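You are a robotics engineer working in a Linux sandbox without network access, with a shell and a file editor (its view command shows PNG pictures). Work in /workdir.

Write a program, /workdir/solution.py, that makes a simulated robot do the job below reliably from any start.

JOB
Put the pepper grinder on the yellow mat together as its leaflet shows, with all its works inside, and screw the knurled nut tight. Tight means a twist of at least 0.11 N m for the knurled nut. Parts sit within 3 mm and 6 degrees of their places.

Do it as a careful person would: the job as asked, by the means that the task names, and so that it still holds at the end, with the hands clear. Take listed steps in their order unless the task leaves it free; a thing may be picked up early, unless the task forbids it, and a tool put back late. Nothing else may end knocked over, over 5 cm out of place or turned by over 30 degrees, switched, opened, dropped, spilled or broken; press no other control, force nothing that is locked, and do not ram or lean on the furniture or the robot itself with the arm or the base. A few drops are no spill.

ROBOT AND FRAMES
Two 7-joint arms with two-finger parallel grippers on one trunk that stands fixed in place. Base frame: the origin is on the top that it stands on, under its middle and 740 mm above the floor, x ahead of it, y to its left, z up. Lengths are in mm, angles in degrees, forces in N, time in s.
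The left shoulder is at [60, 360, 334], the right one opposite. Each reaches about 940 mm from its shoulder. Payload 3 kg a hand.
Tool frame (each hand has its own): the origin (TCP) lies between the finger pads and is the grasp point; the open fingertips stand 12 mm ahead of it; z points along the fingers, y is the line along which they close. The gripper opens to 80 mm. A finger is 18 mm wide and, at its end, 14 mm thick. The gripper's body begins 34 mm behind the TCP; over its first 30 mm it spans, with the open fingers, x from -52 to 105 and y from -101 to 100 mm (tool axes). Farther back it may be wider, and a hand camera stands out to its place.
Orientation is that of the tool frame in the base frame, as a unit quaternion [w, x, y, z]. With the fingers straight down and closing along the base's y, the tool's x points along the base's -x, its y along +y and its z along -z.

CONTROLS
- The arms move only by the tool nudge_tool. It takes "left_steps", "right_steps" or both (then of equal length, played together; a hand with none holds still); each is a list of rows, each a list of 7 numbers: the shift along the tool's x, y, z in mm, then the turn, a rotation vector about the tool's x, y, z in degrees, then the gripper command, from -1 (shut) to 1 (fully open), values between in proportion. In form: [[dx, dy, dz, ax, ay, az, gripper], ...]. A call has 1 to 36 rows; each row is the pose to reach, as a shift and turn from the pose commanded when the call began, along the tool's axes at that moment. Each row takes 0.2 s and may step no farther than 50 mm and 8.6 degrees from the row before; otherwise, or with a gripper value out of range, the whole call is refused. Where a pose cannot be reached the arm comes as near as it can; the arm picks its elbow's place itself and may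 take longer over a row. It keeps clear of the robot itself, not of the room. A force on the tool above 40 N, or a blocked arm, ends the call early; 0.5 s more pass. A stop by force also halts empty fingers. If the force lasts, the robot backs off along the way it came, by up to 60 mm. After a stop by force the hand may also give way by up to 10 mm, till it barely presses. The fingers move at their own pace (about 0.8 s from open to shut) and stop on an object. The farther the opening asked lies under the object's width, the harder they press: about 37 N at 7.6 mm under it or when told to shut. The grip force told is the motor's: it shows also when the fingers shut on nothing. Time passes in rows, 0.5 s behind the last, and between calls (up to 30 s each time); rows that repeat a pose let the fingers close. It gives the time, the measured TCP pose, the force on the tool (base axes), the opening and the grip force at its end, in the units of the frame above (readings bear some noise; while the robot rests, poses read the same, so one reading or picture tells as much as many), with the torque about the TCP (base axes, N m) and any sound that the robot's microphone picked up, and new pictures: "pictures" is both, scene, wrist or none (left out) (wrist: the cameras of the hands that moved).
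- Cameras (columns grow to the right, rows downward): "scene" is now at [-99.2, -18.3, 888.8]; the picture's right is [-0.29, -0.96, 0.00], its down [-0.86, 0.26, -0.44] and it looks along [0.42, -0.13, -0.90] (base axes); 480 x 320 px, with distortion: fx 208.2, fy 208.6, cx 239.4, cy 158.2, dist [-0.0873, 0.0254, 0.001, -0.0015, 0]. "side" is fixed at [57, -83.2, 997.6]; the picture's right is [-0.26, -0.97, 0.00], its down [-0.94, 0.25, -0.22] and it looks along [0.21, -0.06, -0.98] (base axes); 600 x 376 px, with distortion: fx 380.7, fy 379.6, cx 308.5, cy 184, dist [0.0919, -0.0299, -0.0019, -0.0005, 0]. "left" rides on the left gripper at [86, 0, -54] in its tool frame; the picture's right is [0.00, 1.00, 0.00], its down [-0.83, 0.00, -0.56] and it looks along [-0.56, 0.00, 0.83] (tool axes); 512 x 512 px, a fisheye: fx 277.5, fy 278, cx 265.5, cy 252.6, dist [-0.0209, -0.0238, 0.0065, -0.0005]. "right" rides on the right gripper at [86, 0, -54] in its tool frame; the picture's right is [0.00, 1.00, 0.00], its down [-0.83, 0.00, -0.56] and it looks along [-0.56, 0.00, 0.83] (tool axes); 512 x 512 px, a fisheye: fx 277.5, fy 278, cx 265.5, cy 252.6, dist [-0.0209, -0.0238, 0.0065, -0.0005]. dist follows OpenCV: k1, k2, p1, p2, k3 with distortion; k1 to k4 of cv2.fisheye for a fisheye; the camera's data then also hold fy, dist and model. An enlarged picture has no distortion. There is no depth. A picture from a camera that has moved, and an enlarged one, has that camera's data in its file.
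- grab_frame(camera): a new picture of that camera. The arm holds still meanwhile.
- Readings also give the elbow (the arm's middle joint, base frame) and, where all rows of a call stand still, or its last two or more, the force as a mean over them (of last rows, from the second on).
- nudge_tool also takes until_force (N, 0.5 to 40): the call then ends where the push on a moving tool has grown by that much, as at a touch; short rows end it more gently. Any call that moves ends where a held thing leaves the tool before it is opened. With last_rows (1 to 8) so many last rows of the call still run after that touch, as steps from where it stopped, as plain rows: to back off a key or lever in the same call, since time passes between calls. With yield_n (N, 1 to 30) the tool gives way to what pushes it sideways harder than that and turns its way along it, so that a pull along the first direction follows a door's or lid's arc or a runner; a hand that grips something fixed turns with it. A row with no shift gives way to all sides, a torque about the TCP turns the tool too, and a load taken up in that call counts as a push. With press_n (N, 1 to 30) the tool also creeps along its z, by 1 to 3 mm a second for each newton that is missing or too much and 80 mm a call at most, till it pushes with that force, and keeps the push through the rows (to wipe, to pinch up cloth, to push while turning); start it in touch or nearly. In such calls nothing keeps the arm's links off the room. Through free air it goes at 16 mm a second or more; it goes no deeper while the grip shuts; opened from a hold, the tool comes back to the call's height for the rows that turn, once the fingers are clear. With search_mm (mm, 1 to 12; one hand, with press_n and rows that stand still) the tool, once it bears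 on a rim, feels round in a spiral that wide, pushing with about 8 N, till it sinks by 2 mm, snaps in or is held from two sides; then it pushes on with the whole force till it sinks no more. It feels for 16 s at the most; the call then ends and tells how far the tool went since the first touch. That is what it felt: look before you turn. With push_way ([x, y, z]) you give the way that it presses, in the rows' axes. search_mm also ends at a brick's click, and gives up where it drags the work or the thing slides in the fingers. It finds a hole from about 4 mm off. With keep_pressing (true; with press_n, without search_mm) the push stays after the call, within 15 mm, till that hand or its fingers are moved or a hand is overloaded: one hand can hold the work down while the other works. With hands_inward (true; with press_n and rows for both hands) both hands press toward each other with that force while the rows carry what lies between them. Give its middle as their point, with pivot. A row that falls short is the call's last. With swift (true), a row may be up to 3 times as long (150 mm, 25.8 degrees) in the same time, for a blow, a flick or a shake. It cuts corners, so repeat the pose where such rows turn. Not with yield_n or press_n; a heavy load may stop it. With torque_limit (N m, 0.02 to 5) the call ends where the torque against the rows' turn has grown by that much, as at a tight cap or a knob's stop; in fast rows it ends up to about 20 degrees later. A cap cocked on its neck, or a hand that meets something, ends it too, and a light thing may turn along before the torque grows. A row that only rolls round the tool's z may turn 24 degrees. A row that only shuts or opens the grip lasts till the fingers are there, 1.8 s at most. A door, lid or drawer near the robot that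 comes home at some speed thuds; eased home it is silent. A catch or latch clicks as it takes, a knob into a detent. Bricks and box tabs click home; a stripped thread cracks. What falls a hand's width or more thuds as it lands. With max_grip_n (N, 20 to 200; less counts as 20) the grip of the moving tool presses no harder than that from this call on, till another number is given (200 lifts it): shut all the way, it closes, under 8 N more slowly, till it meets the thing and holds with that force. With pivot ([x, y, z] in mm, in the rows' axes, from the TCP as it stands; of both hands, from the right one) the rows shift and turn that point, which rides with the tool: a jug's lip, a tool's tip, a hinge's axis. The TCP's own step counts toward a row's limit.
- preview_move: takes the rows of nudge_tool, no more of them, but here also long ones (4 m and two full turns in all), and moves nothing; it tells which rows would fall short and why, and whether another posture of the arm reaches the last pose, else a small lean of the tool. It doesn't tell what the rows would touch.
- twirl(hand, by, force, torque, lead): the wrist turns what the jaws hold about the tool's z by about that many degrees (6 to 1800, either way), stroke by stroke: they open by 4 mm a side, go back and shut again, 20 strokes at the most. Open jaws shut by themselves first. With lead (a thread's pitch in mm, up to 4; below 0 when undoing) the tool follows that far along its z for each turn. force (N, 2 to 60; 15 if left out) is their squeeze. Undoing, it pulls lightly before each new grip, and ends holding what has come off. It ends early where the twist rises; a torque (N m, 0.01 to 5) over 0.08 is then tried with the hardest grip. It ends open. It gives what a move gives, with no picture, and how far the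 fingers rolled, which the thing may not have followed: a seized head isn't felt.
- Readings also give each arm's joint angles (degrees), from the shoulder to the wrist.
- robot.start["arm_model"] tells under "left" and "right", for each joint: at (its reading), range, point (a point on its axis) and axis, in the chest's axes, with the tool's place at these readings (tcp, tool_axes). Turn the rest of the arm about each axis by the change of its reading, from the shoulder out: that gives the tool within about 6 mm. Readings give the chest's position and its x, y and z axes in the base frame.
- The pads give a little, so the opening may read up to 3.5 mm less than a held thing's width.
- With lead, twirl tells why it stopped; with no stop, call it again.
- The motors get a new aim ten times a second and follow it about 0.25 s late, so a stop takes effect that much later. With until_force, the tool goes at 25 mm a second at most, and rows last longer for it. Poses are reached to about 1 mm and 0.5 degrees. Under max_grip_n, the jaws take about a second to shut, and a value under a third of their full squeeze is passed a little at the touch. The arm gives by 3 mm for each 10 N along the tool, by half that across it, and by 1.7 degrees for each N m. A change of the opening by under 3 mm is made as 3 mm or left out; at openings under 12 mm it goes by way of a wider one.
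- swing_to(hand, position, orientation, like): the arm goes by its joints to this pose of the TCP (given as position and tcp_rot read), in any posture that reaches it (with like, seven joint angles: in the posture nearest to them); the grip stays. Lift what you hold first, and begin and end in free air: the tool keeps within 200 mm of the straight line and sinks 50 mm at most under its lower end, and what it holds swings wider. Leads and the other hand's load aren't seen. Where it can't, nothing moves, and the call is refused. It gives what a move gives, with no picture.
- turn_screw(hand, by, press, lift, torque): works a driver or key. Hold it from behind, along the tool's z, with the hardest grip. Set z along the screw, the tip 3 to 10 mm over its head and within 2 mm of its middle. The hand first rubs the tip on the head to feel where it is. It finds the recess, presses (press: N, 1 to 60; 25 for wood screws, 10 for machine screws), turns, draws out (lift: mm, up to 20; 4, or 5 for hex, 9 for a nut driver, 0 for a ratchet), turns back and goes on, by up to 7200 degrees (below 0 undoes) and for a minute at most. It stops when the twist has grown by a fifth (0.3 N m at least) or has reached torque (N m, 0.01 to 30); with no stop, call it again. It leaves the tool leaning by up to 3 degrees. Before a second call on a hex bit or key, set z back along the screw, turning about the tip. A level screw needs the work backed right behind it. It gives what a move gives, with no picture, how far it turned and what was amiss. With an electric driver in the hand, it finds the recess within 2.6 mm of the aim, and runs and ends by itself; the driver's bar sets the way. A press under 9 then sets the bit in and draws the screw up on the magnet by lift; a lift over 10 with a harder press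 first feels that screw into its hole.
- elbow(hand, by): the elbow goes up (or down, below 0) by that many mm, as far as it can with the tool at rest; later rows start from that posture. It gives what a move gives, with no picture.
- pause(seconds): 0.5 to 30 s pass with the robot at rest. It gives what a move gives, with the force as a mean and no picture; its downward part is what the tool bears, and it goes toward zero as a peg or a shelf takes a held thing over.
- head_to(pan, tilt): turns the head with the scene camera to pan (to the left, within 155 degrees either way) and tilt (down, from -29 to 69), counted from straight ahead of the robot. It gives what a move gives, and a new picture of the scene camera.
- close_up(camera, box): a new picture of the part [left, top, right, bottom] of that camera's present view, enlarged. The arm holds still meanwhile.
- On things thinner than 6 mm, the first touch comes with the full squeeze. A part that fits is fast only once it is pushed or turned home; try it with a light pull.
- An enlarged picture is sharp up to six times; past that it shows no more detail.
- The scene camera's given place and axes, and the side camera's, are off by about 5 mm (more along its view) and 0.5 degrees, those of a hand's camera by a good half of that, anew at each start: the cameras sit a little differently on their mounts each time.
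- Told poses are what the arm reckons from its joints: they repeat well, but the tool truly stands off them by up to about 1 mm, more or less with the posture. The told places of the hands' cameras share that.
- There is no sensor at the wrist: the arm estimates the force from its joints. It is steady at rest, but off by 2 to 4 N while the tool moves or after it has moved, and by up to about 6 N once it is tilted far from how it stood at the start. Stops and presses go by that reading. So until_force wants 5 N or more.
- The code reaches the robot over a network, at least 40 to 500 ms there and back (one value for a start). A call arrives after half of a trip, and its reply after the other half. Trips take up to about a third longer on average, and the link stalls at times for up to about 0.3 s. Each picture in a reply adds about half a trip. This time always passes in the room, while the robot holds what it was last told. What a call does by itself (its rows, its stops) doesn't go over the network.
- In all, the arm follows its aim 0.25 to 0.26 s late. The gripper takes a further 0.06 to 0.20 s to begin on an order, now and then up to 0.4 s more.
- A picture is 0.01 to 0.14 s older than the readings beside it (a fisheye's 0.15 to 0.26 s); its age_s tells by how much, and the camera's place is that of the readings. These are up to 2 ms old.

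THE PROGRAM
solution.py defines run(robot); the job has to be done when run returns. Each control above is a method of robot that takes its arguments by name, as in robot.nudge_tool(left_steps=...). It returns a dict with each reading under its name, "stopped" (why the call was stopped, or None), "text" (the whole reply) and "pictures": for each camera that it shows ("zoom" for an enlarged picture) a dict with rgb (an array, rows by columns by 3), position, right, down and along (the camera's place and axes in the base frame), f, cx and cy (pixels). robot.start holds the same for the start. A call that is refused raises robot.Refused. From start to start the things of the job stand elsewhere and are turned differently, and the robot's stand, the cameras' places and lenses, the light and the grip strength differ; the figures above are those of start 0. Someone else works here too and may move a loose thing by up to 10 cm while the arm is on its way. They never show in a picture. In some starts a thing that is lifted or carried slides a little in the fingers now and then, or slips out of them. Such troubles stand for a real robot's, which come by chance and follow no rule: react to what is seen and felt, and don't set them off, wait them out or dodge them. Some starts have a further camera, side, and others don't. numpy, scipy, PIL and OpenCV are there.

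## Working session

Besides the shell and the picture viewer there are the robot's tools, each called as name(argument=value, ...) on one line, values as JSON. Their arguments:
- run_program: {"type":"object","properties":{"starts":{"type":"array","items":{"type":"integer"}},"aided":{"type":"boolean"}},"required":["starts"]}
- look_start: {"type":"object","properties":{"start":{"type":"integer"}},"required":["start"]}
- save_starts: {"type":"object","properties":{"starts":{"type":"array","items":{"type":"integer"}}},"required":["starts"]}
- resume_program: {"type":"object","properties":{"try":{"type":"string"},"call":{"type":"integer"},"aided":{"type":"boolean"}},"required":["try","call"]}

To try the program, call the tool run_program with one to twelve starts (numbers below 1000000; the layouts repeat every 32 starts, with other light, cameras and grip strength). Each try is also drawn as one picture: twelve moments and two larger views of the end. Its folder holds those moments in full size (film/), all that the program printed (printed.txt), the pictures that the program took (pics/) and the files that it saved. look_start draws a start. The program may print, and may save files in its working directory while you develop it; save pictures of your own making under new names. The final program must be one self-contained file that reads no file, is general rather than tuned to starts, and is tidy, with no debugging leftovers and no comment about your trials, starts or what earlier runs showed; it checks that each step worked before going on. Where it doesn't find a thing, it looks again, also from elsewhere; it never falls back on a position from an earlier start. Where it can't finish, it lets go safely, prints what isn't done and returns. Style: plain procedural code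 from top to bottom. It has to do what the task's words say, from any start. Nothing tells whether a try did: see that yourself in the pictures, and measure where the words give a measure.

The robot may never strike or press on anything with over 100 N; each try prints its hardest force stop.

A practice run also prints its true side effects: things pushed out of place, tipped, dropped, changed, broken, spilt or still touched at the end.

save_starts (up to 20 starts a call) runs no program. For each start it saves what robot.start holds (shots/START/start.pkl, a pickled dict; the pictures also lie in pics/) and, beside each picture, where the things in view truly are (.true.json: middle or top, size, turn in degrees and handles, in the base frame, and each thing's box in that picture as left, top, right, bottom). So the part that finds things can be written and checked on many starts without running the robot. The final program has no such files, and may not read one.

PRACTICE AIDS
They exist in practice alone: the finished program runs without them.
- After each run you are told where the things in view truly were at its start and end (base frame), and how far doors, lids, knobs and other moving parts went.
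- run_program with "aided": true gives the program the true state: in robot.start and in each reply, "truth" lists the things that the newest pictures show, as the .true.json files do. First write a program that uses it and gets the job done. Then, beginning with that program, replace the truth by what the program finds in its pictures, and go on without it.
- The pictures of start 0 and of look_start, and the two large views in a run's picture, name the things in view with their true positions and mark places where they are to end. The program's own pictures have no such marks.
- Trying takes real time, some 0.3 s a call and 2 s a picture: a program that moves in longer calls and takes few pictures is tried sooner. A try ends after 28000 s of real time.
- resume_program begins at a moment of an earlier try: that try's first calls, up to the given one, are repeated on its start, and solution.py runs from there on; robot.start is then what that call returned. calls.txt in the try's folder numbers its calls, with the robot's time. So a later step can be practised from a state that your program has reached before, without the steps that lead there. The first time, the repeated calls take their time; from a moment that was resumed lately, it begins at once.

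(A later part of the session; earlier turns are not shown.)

View /workdir/m.png

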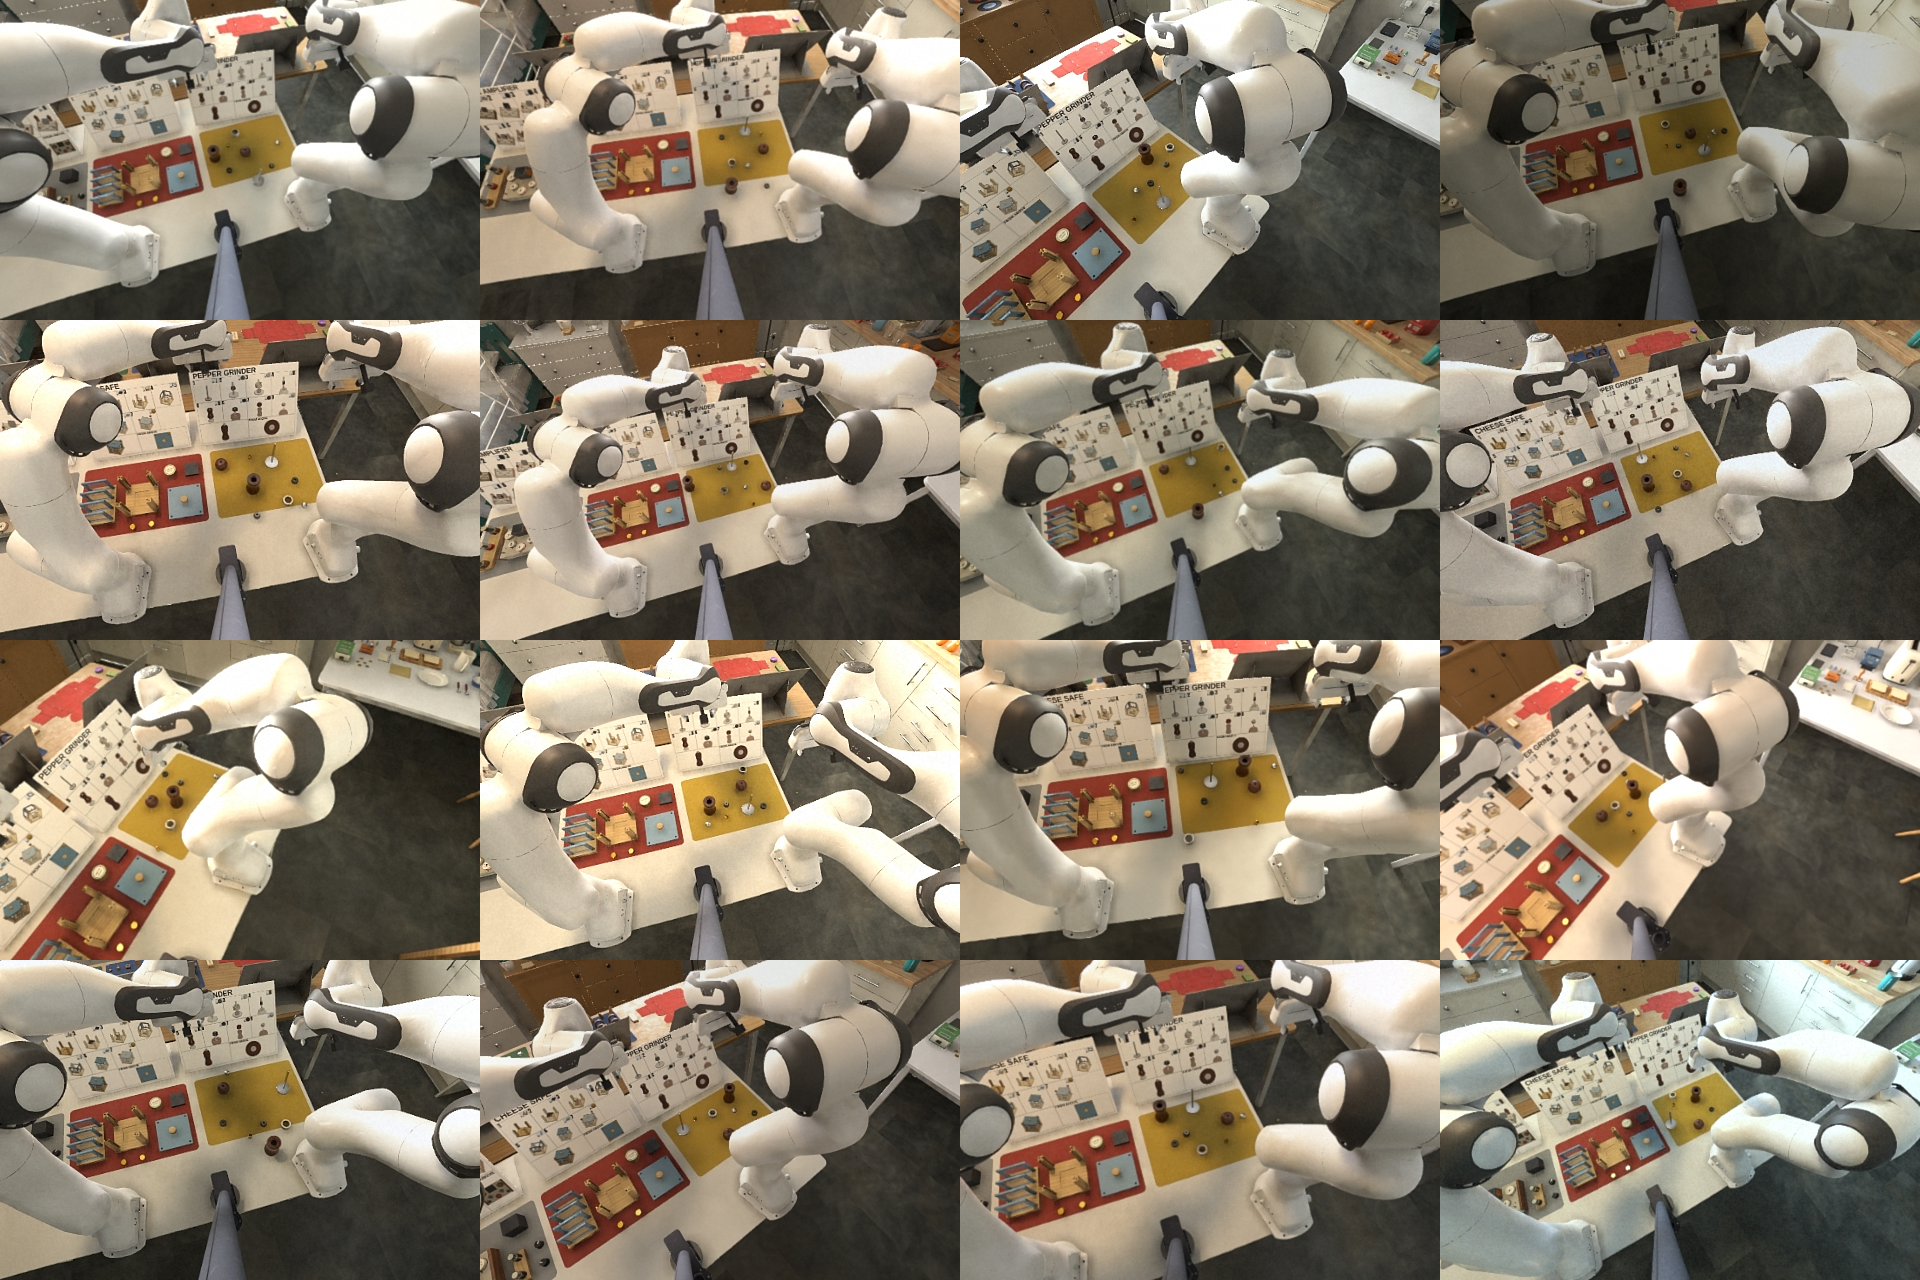

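```bash
cd /workdir; cat > solution.py <<'E'
import numpy as np
from PIL import Image
def run(robot):
    r=robot.close_up(camera='side',box=[210,0,390,120]); print(r['text']); print({k:(v if k!='rgb' else v.shape) for k,v in r['pictures']['zoom'].items()})
    r=robot.close_up(camera='left',box=[0,160,300,410]); print(r['text']); print({k:(v if k!='rgb' else v.shape) for k,v in r['pictures']['zoom'].items()})
    r=robot.close_up(camera='scene',box=[180,45,280,130]); print(r['text'])
    r=robot.close_up(camera='left',box=[50,0,280,160]); print(r['text'])
    r=robot.close_up(camera='side',box=[240,110,400,235]); print(r['text'])
E
```

```text
(no output)
```

run_program(starts=[0], aided=true)

```text
start 0: the program ran to its end; ended at 1 s after 5 calls; force stops 0; side effects: none; picture: runs/002_start0/film.png
truly, at the start (base frame, mm): grinder spindle middle [178.0, -190.0, 67.0], turned 105.0 degrees; grinding cone middle [228.0, -273.0, 9.0], turned 104.0 degrees; grinding ring middle [443.0, -158.0, 9.0], turned -150.0 degrees; grinder spring middle [385.0, -106.0, 10.0], turned 152.0 degrees; grinder body middle [341.0, -32.0, 43.0], turned 149.0 degrees; guide bush middle [261.0, -79.0, 6.0], turned 43.0 degrees; grinder head middle [326.0, -175.0, 18.0], turned -63.0 degrees; knurled nut middle [331.0, -341.0, 9.0], turned -138.0 degrees; leaflet middle [627.0, -195.0, 133.0], turned -94.0 degrees; cheese slate middle [425.0, 95.0, 7.0], turned -90.0 degrees; goat cheese box middle [425.0, 180.0, 14.0], turned -80.0 degrees; cheese safe roof middle [290.0, 132.0, 16.0], turned -90.0 degrees; leaflet middle [634.0, 295.0, 133.0], turned -90.0 degrees
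truly, at the end (base frame, mm): grinder spindle middle [178.0, -190.0, 67.0], turned 105.0 degrees; grinding cone middle [228.0, -273.0, 9.0], turned 104.0 degrees; grinding ring middle [443.0, -158.0, 9.0], turned -150.0 degrees; grinder spring middle [385.0, -106.0, 10.0], turned 152.0 degrees; grinder body middle [341.0, -32.0, 43.0], turned 149.0 degrees; guide bush middle [261.0, -79.0, 6.0], turned 43.0 degrees; grinder head middle [326.0, -175.0, 18.0], turned -63.0 degrees; knurled nut middle [331.0, -341.0, 9.0], turned -138.0 degrees; leaflet middle [627.0, -195.0, 133.0], turned -94.0 degrees; cheese slate middle [425.0, 95.0, 7.0], turned -90.0 degrees; goat cheese box middle [425.0, 180.0, 14.0], turned -80.0 degrees; cheese safe roof middle [290.0, 132.0, 16.0], turned -90.0 degrees; leaflet middle [634.0, 295.0, 133.0], turned -90.0 degrees
3.22 times; it has an f, cx and cy of its own
{'position': array([ 57. , -83.2, 997.6]), 'right': array([-0.2583, -0.9661,  0.    ]), 'down': array([-0.9425,  0.252 , -0.2196]), 'along': array([ 0.2122, -0.0567, -0.9756]), 'f': 1225.2, 'cx': 326.6, 'cy': 580.9, 'age_s': 0.069, 'rgb': (377, 600, 3)}
0.67 times; it has an f, cx and cy of its own
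{'position': array([398.8, -11.8, 408.6]), 'right': array([-3.e-04,  1.e+00,  2.e-03]), 'down': array([ 8.270e-01, -8.000e-04,  5.622e-01]), 'along': array([ 0.5622,  0.0018, -0.827 ]), 'f': 187.3, 'cx': 401.5, 'cy': 110.0, 'age_s': 0.213, 'rgb': (512, 512, 3)}
3.62 times; it has an f, cx and cy of its own
0.83 times; it has an f, cx and cy of its own
3.01 times; it has an f, cx and cy of its own
```

```bash
cd /workdir; ls -R runs/002_start0; cat runs/002_start0/calls.txt; cat runs/002_start0/printed.txt | head -30
```

```text
runs/002_start0:
calls.txt
film
film.png
pics
printed.txt
solution.py

runs/002_start0/film:
00_0s.png
01_0s.png
02_0s.png
03_0s.png
04_0s.png
05_0s.png
06_1s.png
07_1s.png
08_1s.png
09_1s.png
10_1s.png
11_1s.png

runs/002_start0/pics:
000_left.json
000_left.png
000_right.json
000_right.png
000_scene.json
000_scene.png
000_side.json
000_side.png
001_zoom.json
001_zoom.png
002_zoom.json
002_zoom.png
003_zoom.json
003_zoom.png
004_zoom.json
004_zoom.png
005_zoom.json
005_zoom.png
1 0.1 s close_up
2 0.3 s close_up
3 0.5 s close_up
4 0.7 s close_up
5 0.9 s close_up
3.22 times; it has an f, cx and cy of its own
{'position': array([ 57. , -83.2, 997.6]), 'right': array([-0.2583, -0.9661,  0.    ]), 'down': array([-0.9425,  0.252 , -0.2196]), 'along': array([ 0.2122, -0.0567, -0.9756]), 'f': 1225.2, 'cx': 326.6, 'cy': 580.9, 'age_s': 0.069, 'rgb': (377, 600, 3)}
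0.67 times; it has an f, cx and cy of its own
{'position': array([398.8, -11.8, 408.6]), 'right': array([-3.e-04,  1.e+00,  2.e-03]), 'down': array([ 8.270e-01, -8.000e-04,  5.622e-01]), 'along': array([ 0.5622,  0.0018, -0.827 ]), 'f': 187.3, 'cx': 401.5, 'cy': 110.0, 'age_s': 0.213, 'rgb': (512, 512, 3)}
3.62 times; it has an f, cx and cy of its own
0.83 times; it has an f, cx and cy of its own
3.01 times; it has an f, cx and cy of its own
```

View /workdir/runs/002_start0/film.png

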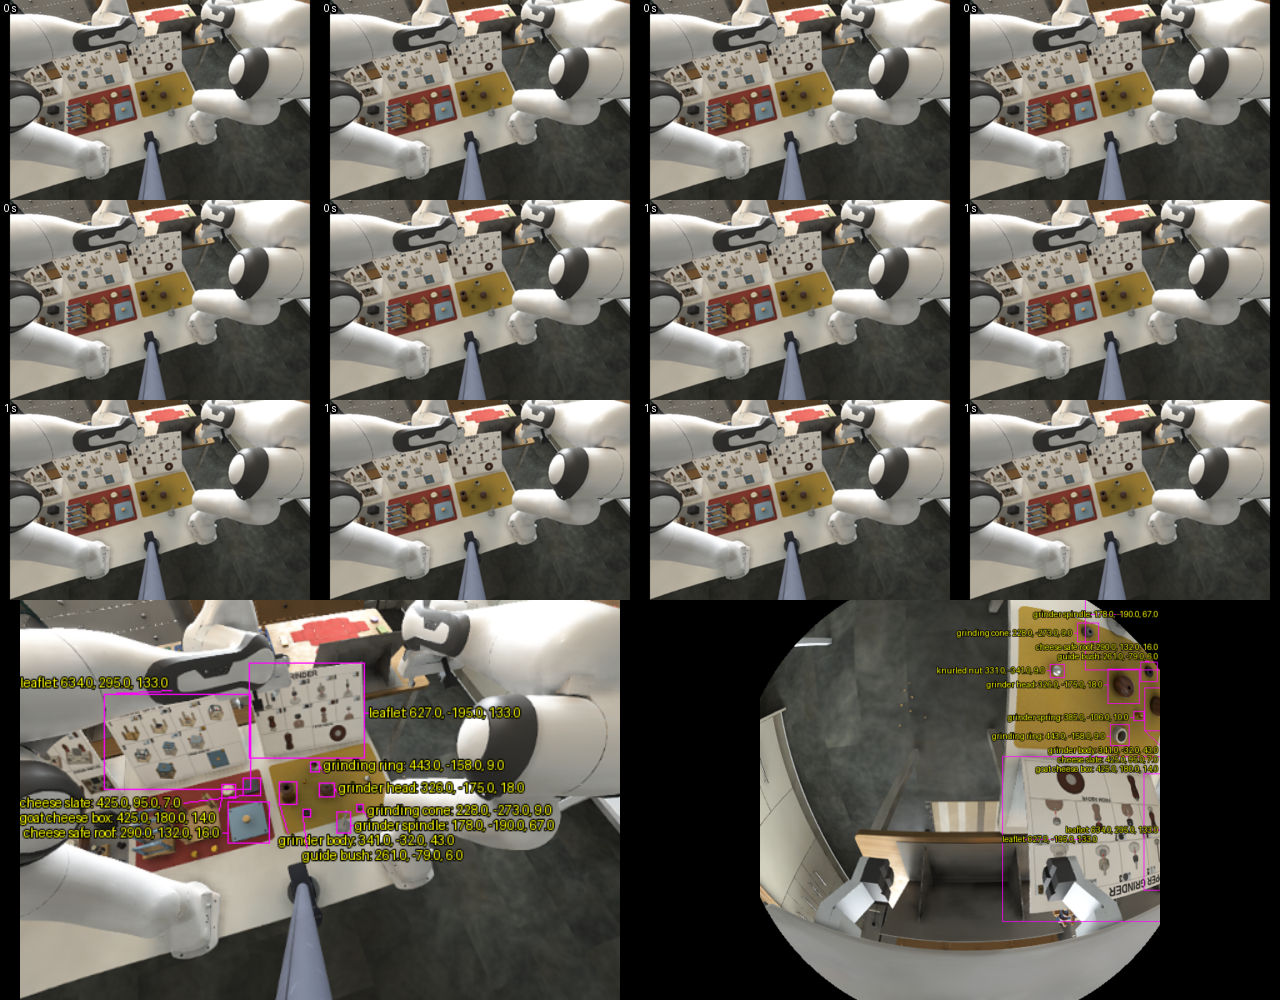

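```bash
cd /workdir; python3 -c "
from PIL import Image
import numpy as np
ims=[Image.open(f'runs/002_start0/pics/00{i}_zoom.png').convert('RGB') for i in range(1,6)]
M=Image.new('RGB',(1700,900))
M.paste(ims[0],(0,0));M.paste(ims[2],(600,0));M.paste(ims[4],(1100,0));M.paste(ims[1],(0,380));M.paste(ims[3],(520,380))
M.save('m.png')"
```

```text
(no output)
```

View /workdir/m.png

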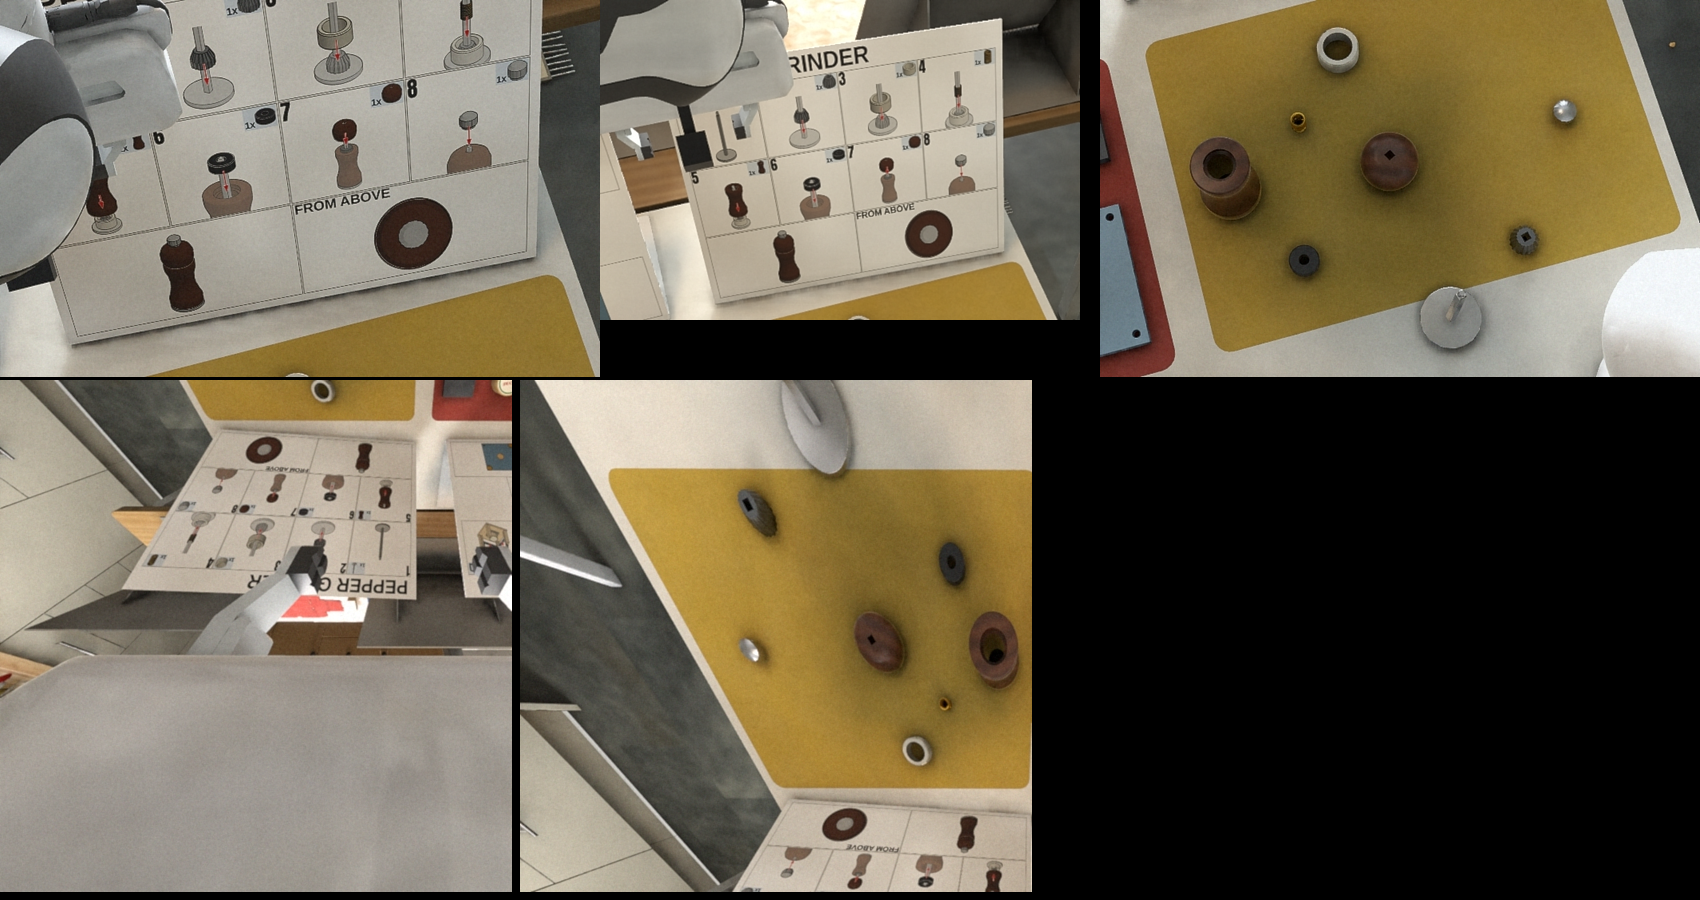

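```bash
cd /workdir; cat > lib0.py <<'E'
import numpy as np, cv2, pickle
from scipy.spatial.transform import Rotation as Rot
np.set_printoptions(precision=2,suppress=True,linewidth=160)
S={}
def init(robot):
    S['robot']=robot; S['r']=dict(robot.start); S['grip']={'left':1.0,'right':1.0}
    S['fish']={}
def call(name,**kw):
    r=getattr(S['robot'],name)(**kw)
    S['r'].update({k:v for k,v in r.items()})
    return r
def pose(h):
    r=S['r']; q=r[h+'_tcp_rot']
    return np.array(r[h+'_position'],float),Rot.from_quat([q[1],q[2],q[3],q[0]]).as_matrix()
def ori(yaw=0,tilt=0):
    # tilt>0: fingers lean forward (away from camera side), camera side goes down
    return Rot.from_euler('z',yaw,degrees=True).as_matrix()@Rot.from_euler('y',-tilt,degrees=True).as_matrix()@np.diag([-1.,1,-1])
def quat(R):
    q=Rot.from_matrix(R).as_quat(); return [q[3],q[0],q[1],q[2]]
def rows_to(h,p,R,g,step=40,astep=8):
    p0,R0=pose(h)
    d=R0.T@(np.array(p,float)-p0); a=Rot.from_matrix(R0.T@R).as_rotvec(degrees=True)
    n=int(max(1,np.ceil(np.linalg.norm(d)/step),np.ceil(np.linalg.norm(a)/astep)))
    return [[*map(float,d*i/n),*map(float,a*i/n),g] for i in range(1,n+1)]
def move(h,p,R=None,g=None,step=40,astep=8,**kw):
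    if R is None: R=pose(h)[1]
    if g is not None: S['grip'][h]=g
    while True:
        rows=rows_to(h,p,R,S['grip'][h],step,astep)
        r=call('nudge_tool',**{h+'_steps':rows[:36]},**kw)
        if len(rows)<=36 or r['stopped']: break
    p1,R1=pose(h)
    e=np.linalg.norm(p1-p); ea=Rot.from_matrix(R1.T@R).magnitude()*57.3
    if r['stopped'] or e>2 or ea>1: print('move',h,np.array(p),'err',p1-p,round(ea,1),r['stopped'],'|',r['text'][:300].split('time_s')[0])
    return r
def grip(h,w,**kw):
    S['grip'][h]=float(np.clip(w/40-1,-1,1))
    return call('nudge_tool',**{h+'_steps':[[0,0,0,0,0,0,S['grip'][h]]]*2},**kw)
CAMP=np.array([86.,0,-54]); CAMR=np.array([[0,1,0],[-.827,0,-.5622],[-.5622,0,.827]])
def fish_project(c,P):
    v=np.array([c['right'],c['down'],c['along']])@(np.asarray(P,float)-c['position'])
    r=np.hypot(v[0],v[1]); th=np.arctan2(r,v[2]); k=c['dist']
    td=th*(1+k[0]*th**2+k[1]*th**4+k[2]*th**6+k[3]*th**8)
    return np.array([c['cx']+c['f']*td*v[0]/max(r,1e-9),c['cy']+c['fy']*td*v[1]/max(r,1e-9)])
def handcam(h):
    c=dict(S['fish'][h]); p,R=pose(h)
    A=CAMR@R.T
    c.update(position=p+R@CAMP,right=A[0],down=A[1],along=A[2]); return c
def zoom(h,P,rad):
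    if h not in S['fish']: S['fish'][h]=call('grab_frame',camera=h)['pictures'][h]
    c=handcam(h); u=fish_project(c,P); s=c['f']*rad/np.linalg.norm(np.array(P)-c['position'])
    box=[int(max(0,u[0]-s)),int(max(0,u[1]-s)),int(min(512,u[0]+s)),int(min(512,u[1]+s))]
    r=call('close_up',camera=h,box=box)
    return r['pictures']['zoom']
def truth(name):
    for t in S['r'].get('truth',{}).get('things',[]) if isinstance(S['r'].get('truth'),dict) else S['r'].get('truth',[]):
        if t['name']==name: return t
E
cat > mk.sh <<'E'
#!/bin/bash
cat lib0.py $1 > solution.py
E
chmod +x mk.sh
cat > e1.py <<'E'
def run(robot):
    init(robot)
    print(type(robot.start['truth']), str(robot.start['truth'])[:600])
    T={'cone':[228,-273,9],'ring':[443,-158,9],'spring':[385,-106,10],'body':[341,-32,80],'bush':[261,-79,6],'head':[326,-175,22],'nut':[331,-341,9],'spindle':[178,-190,120]}
    move('left',[450,250,400],ori(0))
    # leaflet
    R=ori(0,10)
    move('right',[480,-195,300],R)
    call('grab_frame',camera='right')
    for z,x in ((200,660),(125,620),(45,560)):
        for y in (-90,-295):
            zoom('right',[x,y,z],110)
    move('right',[400,-195,300],ori(0))
    for k,P in T.items():
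        P=np.array(P,float)
        R=ori(0,-25)
        d=200 if k!='spindle' else 150
        p=P-R@(CAMP+d*CAMR[2])
        p[2]=max(p[2],160)
        move('right',p,R)
        zoom('right',P,{'body':40,'head':35,'spindle':40}.get(k,25))
        print(k,S['r']['right_joint angles'])
    call('grab_frame',camera='scene')
E
./mk.sh e1.py
cat > mont.py <<'E'
import sys,glob
from PIL import Image,ImageDraw
def mont(files,cols=4,size=None,out='m.png'):
    ims=[Image.open(f).convert('RGB') for f in files]
    w=size or max(i.width for i in ims)
    if size: ims=[i.resize((size,int(i.height*size/i.width)),Image.LANCZOS) for i in ims]
    h=max(i.height for i in ims)
    rows=(len(ims)+cols-1)//cols
    M=Image.new('RGB',(w*min(cols,len(ims)),h*rows))
    for k,(i,f) in enumerate(zip(ims,files)):
        ImageDraw.Draw(i).text((3,3),f.split('/')[-1],fill=(255,0,255))
        M.paste(i,(k%cols*w,k//cols*h))
    M.save(out)
if __name__=='__main__':
    mont(sys.argv[3:],int(sys.argv[1]),int(sys.argv[2]) or None)
E
```

```text
(no output)
```

run_program(starts=[0], aided=true)

```text
start 0: the program ran to its end; ended at 24 s after 28 calls; force stops 0; side effects: none; picture: runs/003_start0/film.png
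truly, at the start (base frame, mm): grinder spindle middle [178.0, -190.0, 67.0], turned 105.0 degrees; grinding cone middle [228.0, -273.0, 9.0], turned 104.0 degrees; grinding ring middle [443.0, -158.0, 9.0], turned -150.0 degrees; grinder spring middle [385.0, -106.0, 10.0], turned 152.0 degrees; grinder body middle [341.0, -32.0, 43.0], turned 149.0 degrees; guide bush middle [261.0, -79.0, 6.0], turned 43.0 degrees; grinder head middle [326.0, -175.0, 18.0], turned -63.0 degrees; knurled nut middle [331.0, -341.0, 9.0], turned -138.0 degrees; leaflet middle [627.0, -195.0, 133.0], turned -94.0 degrees; cheese slate middle [425.0, 95.0, 7.0], turned -90.0 degrees; goat cheese box middle [425.0, 180.0, 14.0], turned -80.0 degrees; cheese safe roof middle [290.0, 132.0, 16.0], turned -90.0 degrees; leaflet middle [634.0, 295.0, 133.0], turned -90.0 degrees
truly, at the end (base frame, mm): grinder spindle middle [178.0, -190.0, 67.0], turned 105.0 degrees; grinding cone middle [228.0, -273.0, 9.0], turned 104.0 degrees; grinding ring middle [443.0, -158.0, 9.0], turned -150.0 degrees; grinder spring middle [385.0, -106.0, 10.0], turned 152.0 degrees; grinder body middle [341.0, -32.0, 43.0], turned 149.0 degrees; guide bush middle [261.0, -79.0, 6.0], turned 43.0 degrees; grinder head middle [326.0, -175.0, 18.0], turned -63.0 degrees; knurled nut middle [331.0, -341.0, 9.0], turned -138.0 degrees; leaflet middle [634.0, 295.0, 133.0], turned -90.0 degrees; cheese safe roof middle [290.0, 132.0, 16.0], turned -90.0 degrees; goat cheese box middle [425.0, 180.0, 14.0], turned -80.0 degrees; cheese slate middle [425.0, 95.0, 7.0], turned -90.0 degrees; cheese safe frame middle [328.0, 295.0, 57.0], turned -90.0 degrees; gauze panel middle [388.0, 450.0, 48.0], turned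 -90.0 degrees; gauze panel middle [346.0, 450.0, 48.0], turned -90.0 degrees; leaflet middle [627.0, -195.0, 133.0], turned -94.0 degrees
<class 'list'> [{'name': 'grinder spindle', 'centre': [178.0, -190.0, 67.0], 'size': [54.0, 54.0, 134.0], 'yaw': 105.0, 'tilt': 0, 'foot_top_z': [0.0, 135.0]}, {'name': 'grinding cone', 'centre': [228.0, -273.0, 9.0], 'size': [26.0, 26.0, 17.0], 'yaw': 104.0, 'tilt': 0, 'foot_top_z': [0.0, 17.0]}, {'name': 'grinding ring', 'centre': [443.0, -158.0, 9.0], 'size': [38.0, 38.0, 18.0], 'yaw': -150.0, 'tilt': 0, 'foot_top_z': [0.0, 19.0]}, {'name': 'grinder spring', 'centre': [385.0, -106.0, 10.0], 'size': [14.0, 14.0, 20.0], 'yaw': 152.0, 'tilt': 0, 'foot_top_z': [0.0, 20.0]}, {'name': 'grinder body', 'centre': 
cone [0.9, -29.7, 21.6, 172.7, 20.5, 61.6, 3.7]
ring [-1.1, 13.1, 24.3, 128.5, 5.1, 62.8, 20.7]
spring [3.1, 8.7, 28.7, 135.1, 10.1, 59.1, 25.1]
body [8.2, 6.2, 33.3, 132.7, 15.0, 61.9, 32.5]
bush [10.0, -5.1, 34.9, 150.7, 25.1, 54.7, 25.9]
head [1.8, -5.2, 26.1, 150.5, 16.0, 57.7, 16.1]
nut [-12.8, -11.4, 16.5, 157.5, 5.1, 58.5, -0.9]
spindle [13.4, -35.5, 28.8, 171.2, 32.6, 67.2, 14.6]
```

```bash
cd /workdir; ls runs/003_start0/pics/*.png; F=(runs/003_start0/pics/*zoom.png); python3 mont.py 3 0 ${F[@]:0:6}; mv m.png m1.png; python3 mont.py 4 0 ${F[@]:6:8}
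```

```text
runs/003_start0/pics/000_left.png
runs/003_start0/pics/000_right.png
runs/003_start0/pics/000_scene.png
runs/003_start0/pics/000_side.png
runs/003_start0/pics/004_right.png
runs/003_start0/pics/005_right.png
runs/003_start0/pics/006_zoom.png
runs/003_start0/pics/007_zoom.png
runs/003_start0/pics/008_zoom.png
runs/003_start0/pics/009_zoom.png
runs/003_start0/pics/010_zoom.png
runs/003_start0/pics/011_zoom.png
runs/003_start0/pics/015_zoom.png
runs/003_start0/pics/017_zoom.png
runs/003_start0/pics/019_zoom.png
runs/003_start0/pics/022_zoom.png
runs/003_start0/pics/024_zoom.png
runs/003_start0/pics/026_zoom.png
runs/003_start0/pics/028_zoom.png
runs/003_start0/pics/031_zoom.png
runs/003_start0/pics/032_scene.png
```

View /workdir/m1.png

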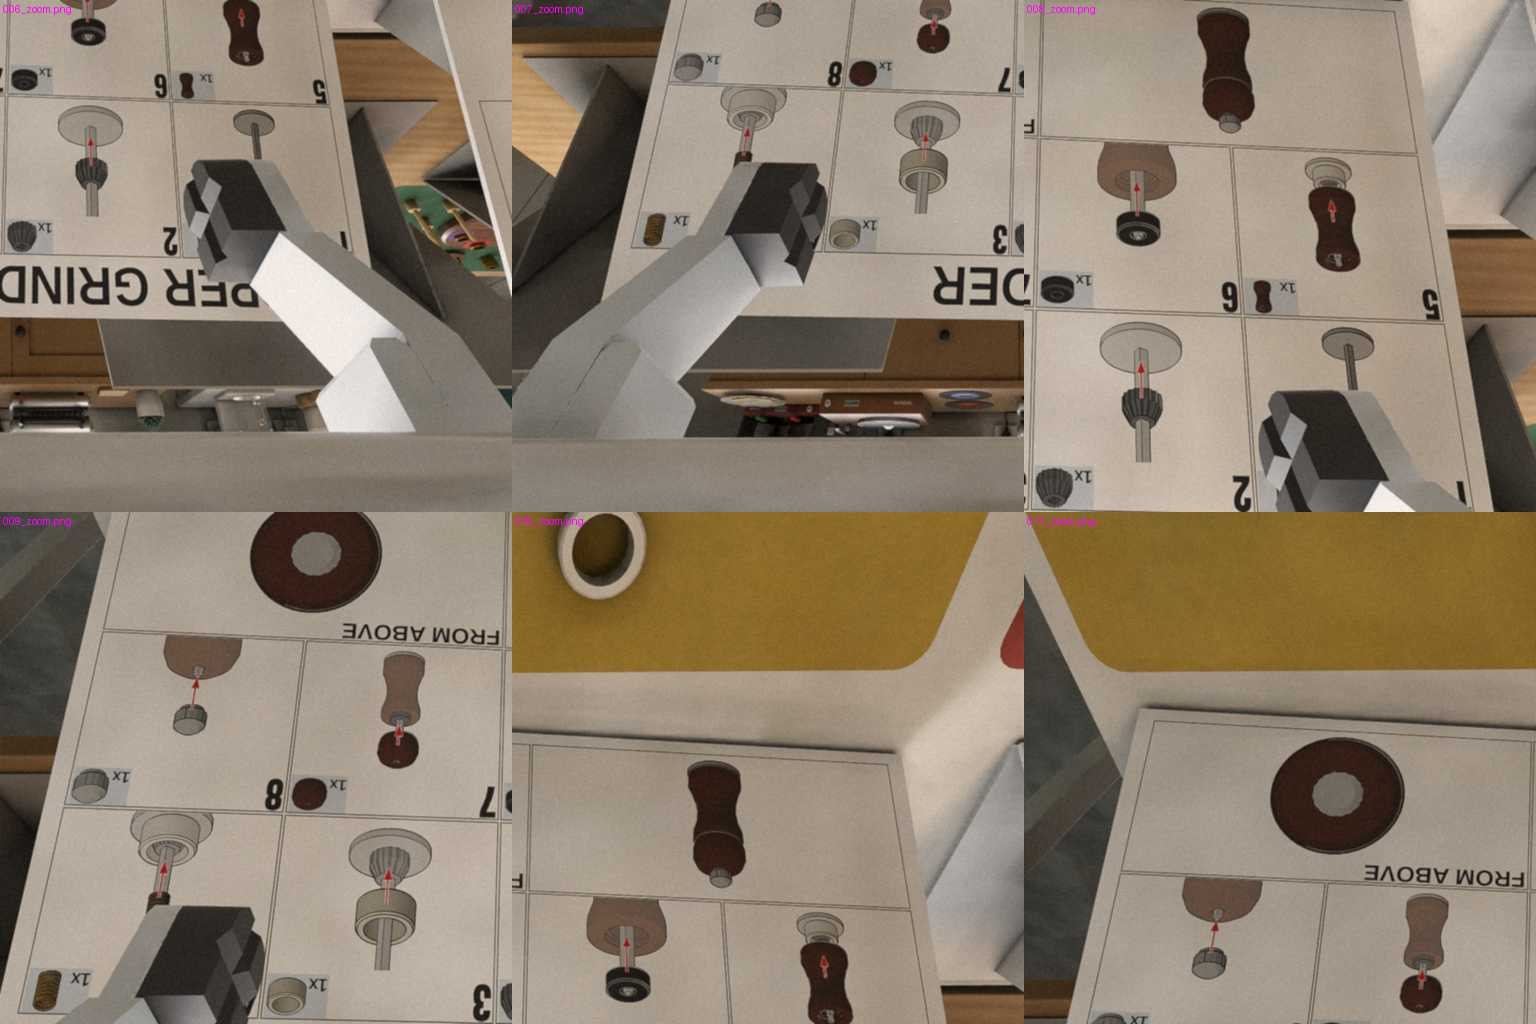

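View /workdir/m.png

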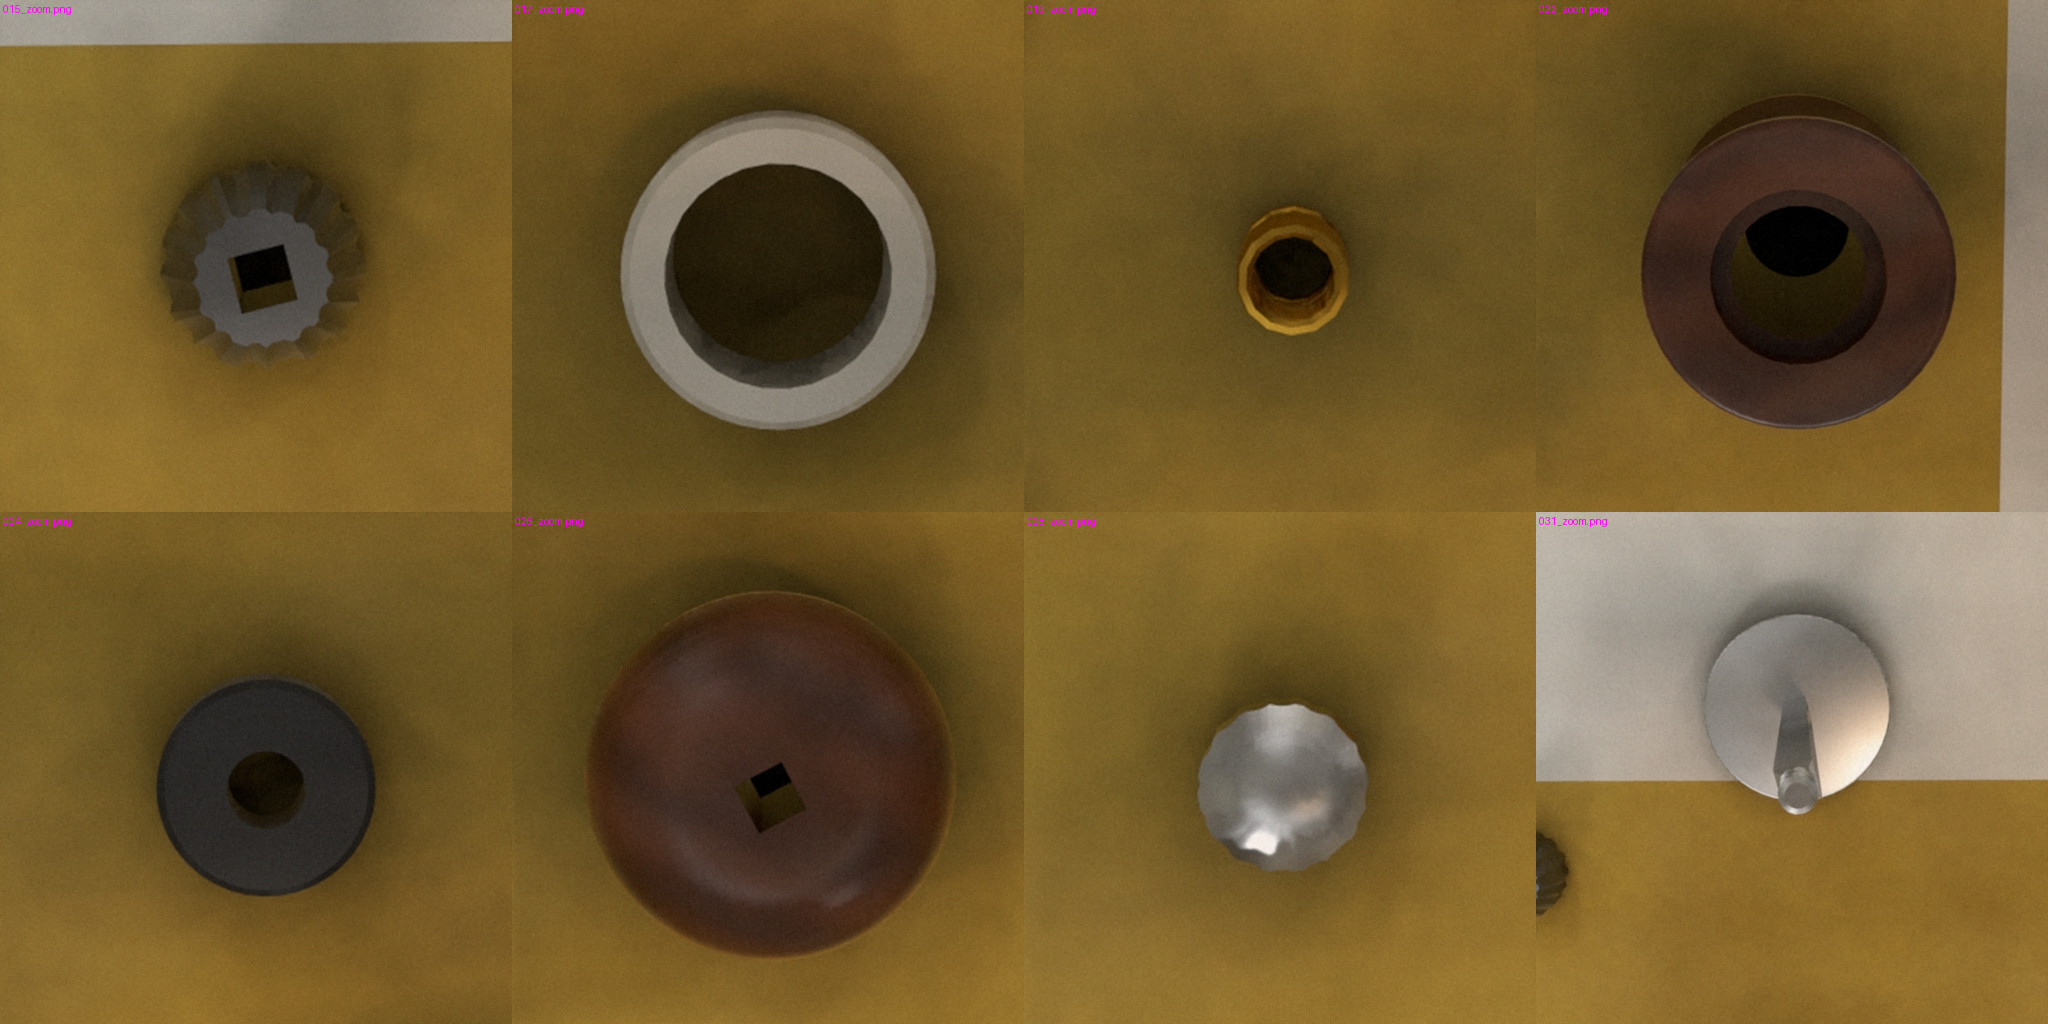

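```bash
cd /workdir; cat > e2.py <<'E'
def run(robot):
    init(robot)
    # gripper seen from the other hand
    move('left',[400,150,400],ori(-90,50))
    move('right',[400,-150,380],ori(0))
    call('grab_frame',camera='left')
    zoom('left',[400,-150,450],150)
    zoom('left',[400,-150,400],70)
    grip('right',20)
    zoom('left',[400,-150,400],70)
    move('right',[400,-150,380],ori(-90))
    zoom('left',[400,-150,450],150)
    zoom('left',[400,-150,400],70)
    grip('right',80)
    zoom('left',[400,-150,400],70)
    move('left',[450,250,400],ori(0))
    move('right',[400,-300,300],ori(0))
    # spindle from the side
    for yaw in (150,):
        pass
    move('right',[300,-300,250],ori(90))
    R=ori(110,25)
    P=np.array([178,-190,125.])
    p=P-R@(CAMP+170*CAMR[2]);p[2]+=40; print(p)
    move('right',p,R)
    call('grab_frame',camera='right')
    zoom('right',P,15)
    zoom('right',[178,-190,70],80)
    zoom('right',[178,-190,5],35)
    zoom('right',[341,-32,43],60)
    zoom('right',[326,-175,18],35)
    zoom('right',[261,-79,6],20)
E
./mk.sh e2.py
```

```text
(no output)
```

run_program(starts=[0], aided=true)

```text
start 0: the program ran to its end; ended at 26 s after 25 calls; force stops 0; side effects: none; picture: runs/004_start0/film.png
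truly, at the start (base frame, mm): grinder spindle middle [178.0, -190.0, 67.0], turned 105.0 degrees; grinding cone middle [228.0, -273.0, 9.0], turned 104.0 degrees; grinding ring middle [443.0, -158.0, 9.0], turned -150.0 degrees; grinder spring middle [385.0, -106.0, 10.0], turned 152.0 degrees; grinder body middle [341.0, -32.0, 43.0], turned 149.0 degrees; guide bush middle [261.0, -79.0, 6.0], turned 43.0 degrees; grinder head middle [326.0, -175.0, 18.0], turned -63.0 degrees; knurled nut middle [331.0, -341.0, 9.0], turned -138.0 degrees; leaflet middle [627.0, -195.0, 133.0], turned -94.0 degrees; cheese slate middle [425.0, 95.0, 7.0], turned -90.0 degrees; goat cheese box middle [425.0, 180.0, 14.0], turned -80.0 degrees; cheese safe roof middle [290.0, 132.0, 16.0], turned -90.0 degrees; leaflet middle [634.0, 295.0, 133.0], turned -90.0 degrees
truly, at the end (base frame, mm): grinder spindle middle [178.0, -190.0, 67.0], turned 105.0 degrees; grinding cone middle [228.0, -273.0, 9.0], turned 104.0 degrees; grinding ring middle [443.0, -158.0, 9.0], turned -150.0 degrees; grinder spring middle [385.0, -106.0, 10.0], turned 152.0 degrees; grinder body middle [341.0, -32.0, 43.0], turned 149.0 degrees; guide bush middle [261.0, -79.0, 6.0], turned 43.0 degrees; grinder head middle [326.0, -175.0, 18.0], turned -63.0 degrees; knurled nut middle [331.0, -341.0, 9.0], turned -138.0 degrees; leaflet middle [634.0, 295.0, 133.0], turned -90.0 degrees; goat cheese box middle [425.0, 180.0, 14.0], turned -80.0 degrees; leaflet middle [627.0, -195.0, 133.0], turned -94.0 degrees; cheese safe frame middle [328.0, 295.0, 57.0], turned -90.0 degrees; gauze panel middle [388.0, 450.0, 48.0], turned -90.0 degrees; gauze panel middle [346.0, 450.0, 48.0], turned -90.0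 degrees; cheese slate middle [425.0, 95.0, 7.0], turned -90.0 degrees; gauze panel middle [304.0, 450.0, 48.0], turned -90.0 degrees
[ 193.48 -232.54  239.43]
move right [ 193.48 -232.54  239.43] err [ 75.52 -46.26   7.67] 22.7 None |
```

```bash
cd /workdir; F=(runs/004_start0/pics/*zoom.png); python3 mont.py 3 0 ${F[@]:0:6}; mv m.png m1.png; python3 mont.py 3 0 ${F[@]:6:8}
```

```text
(no output)
```

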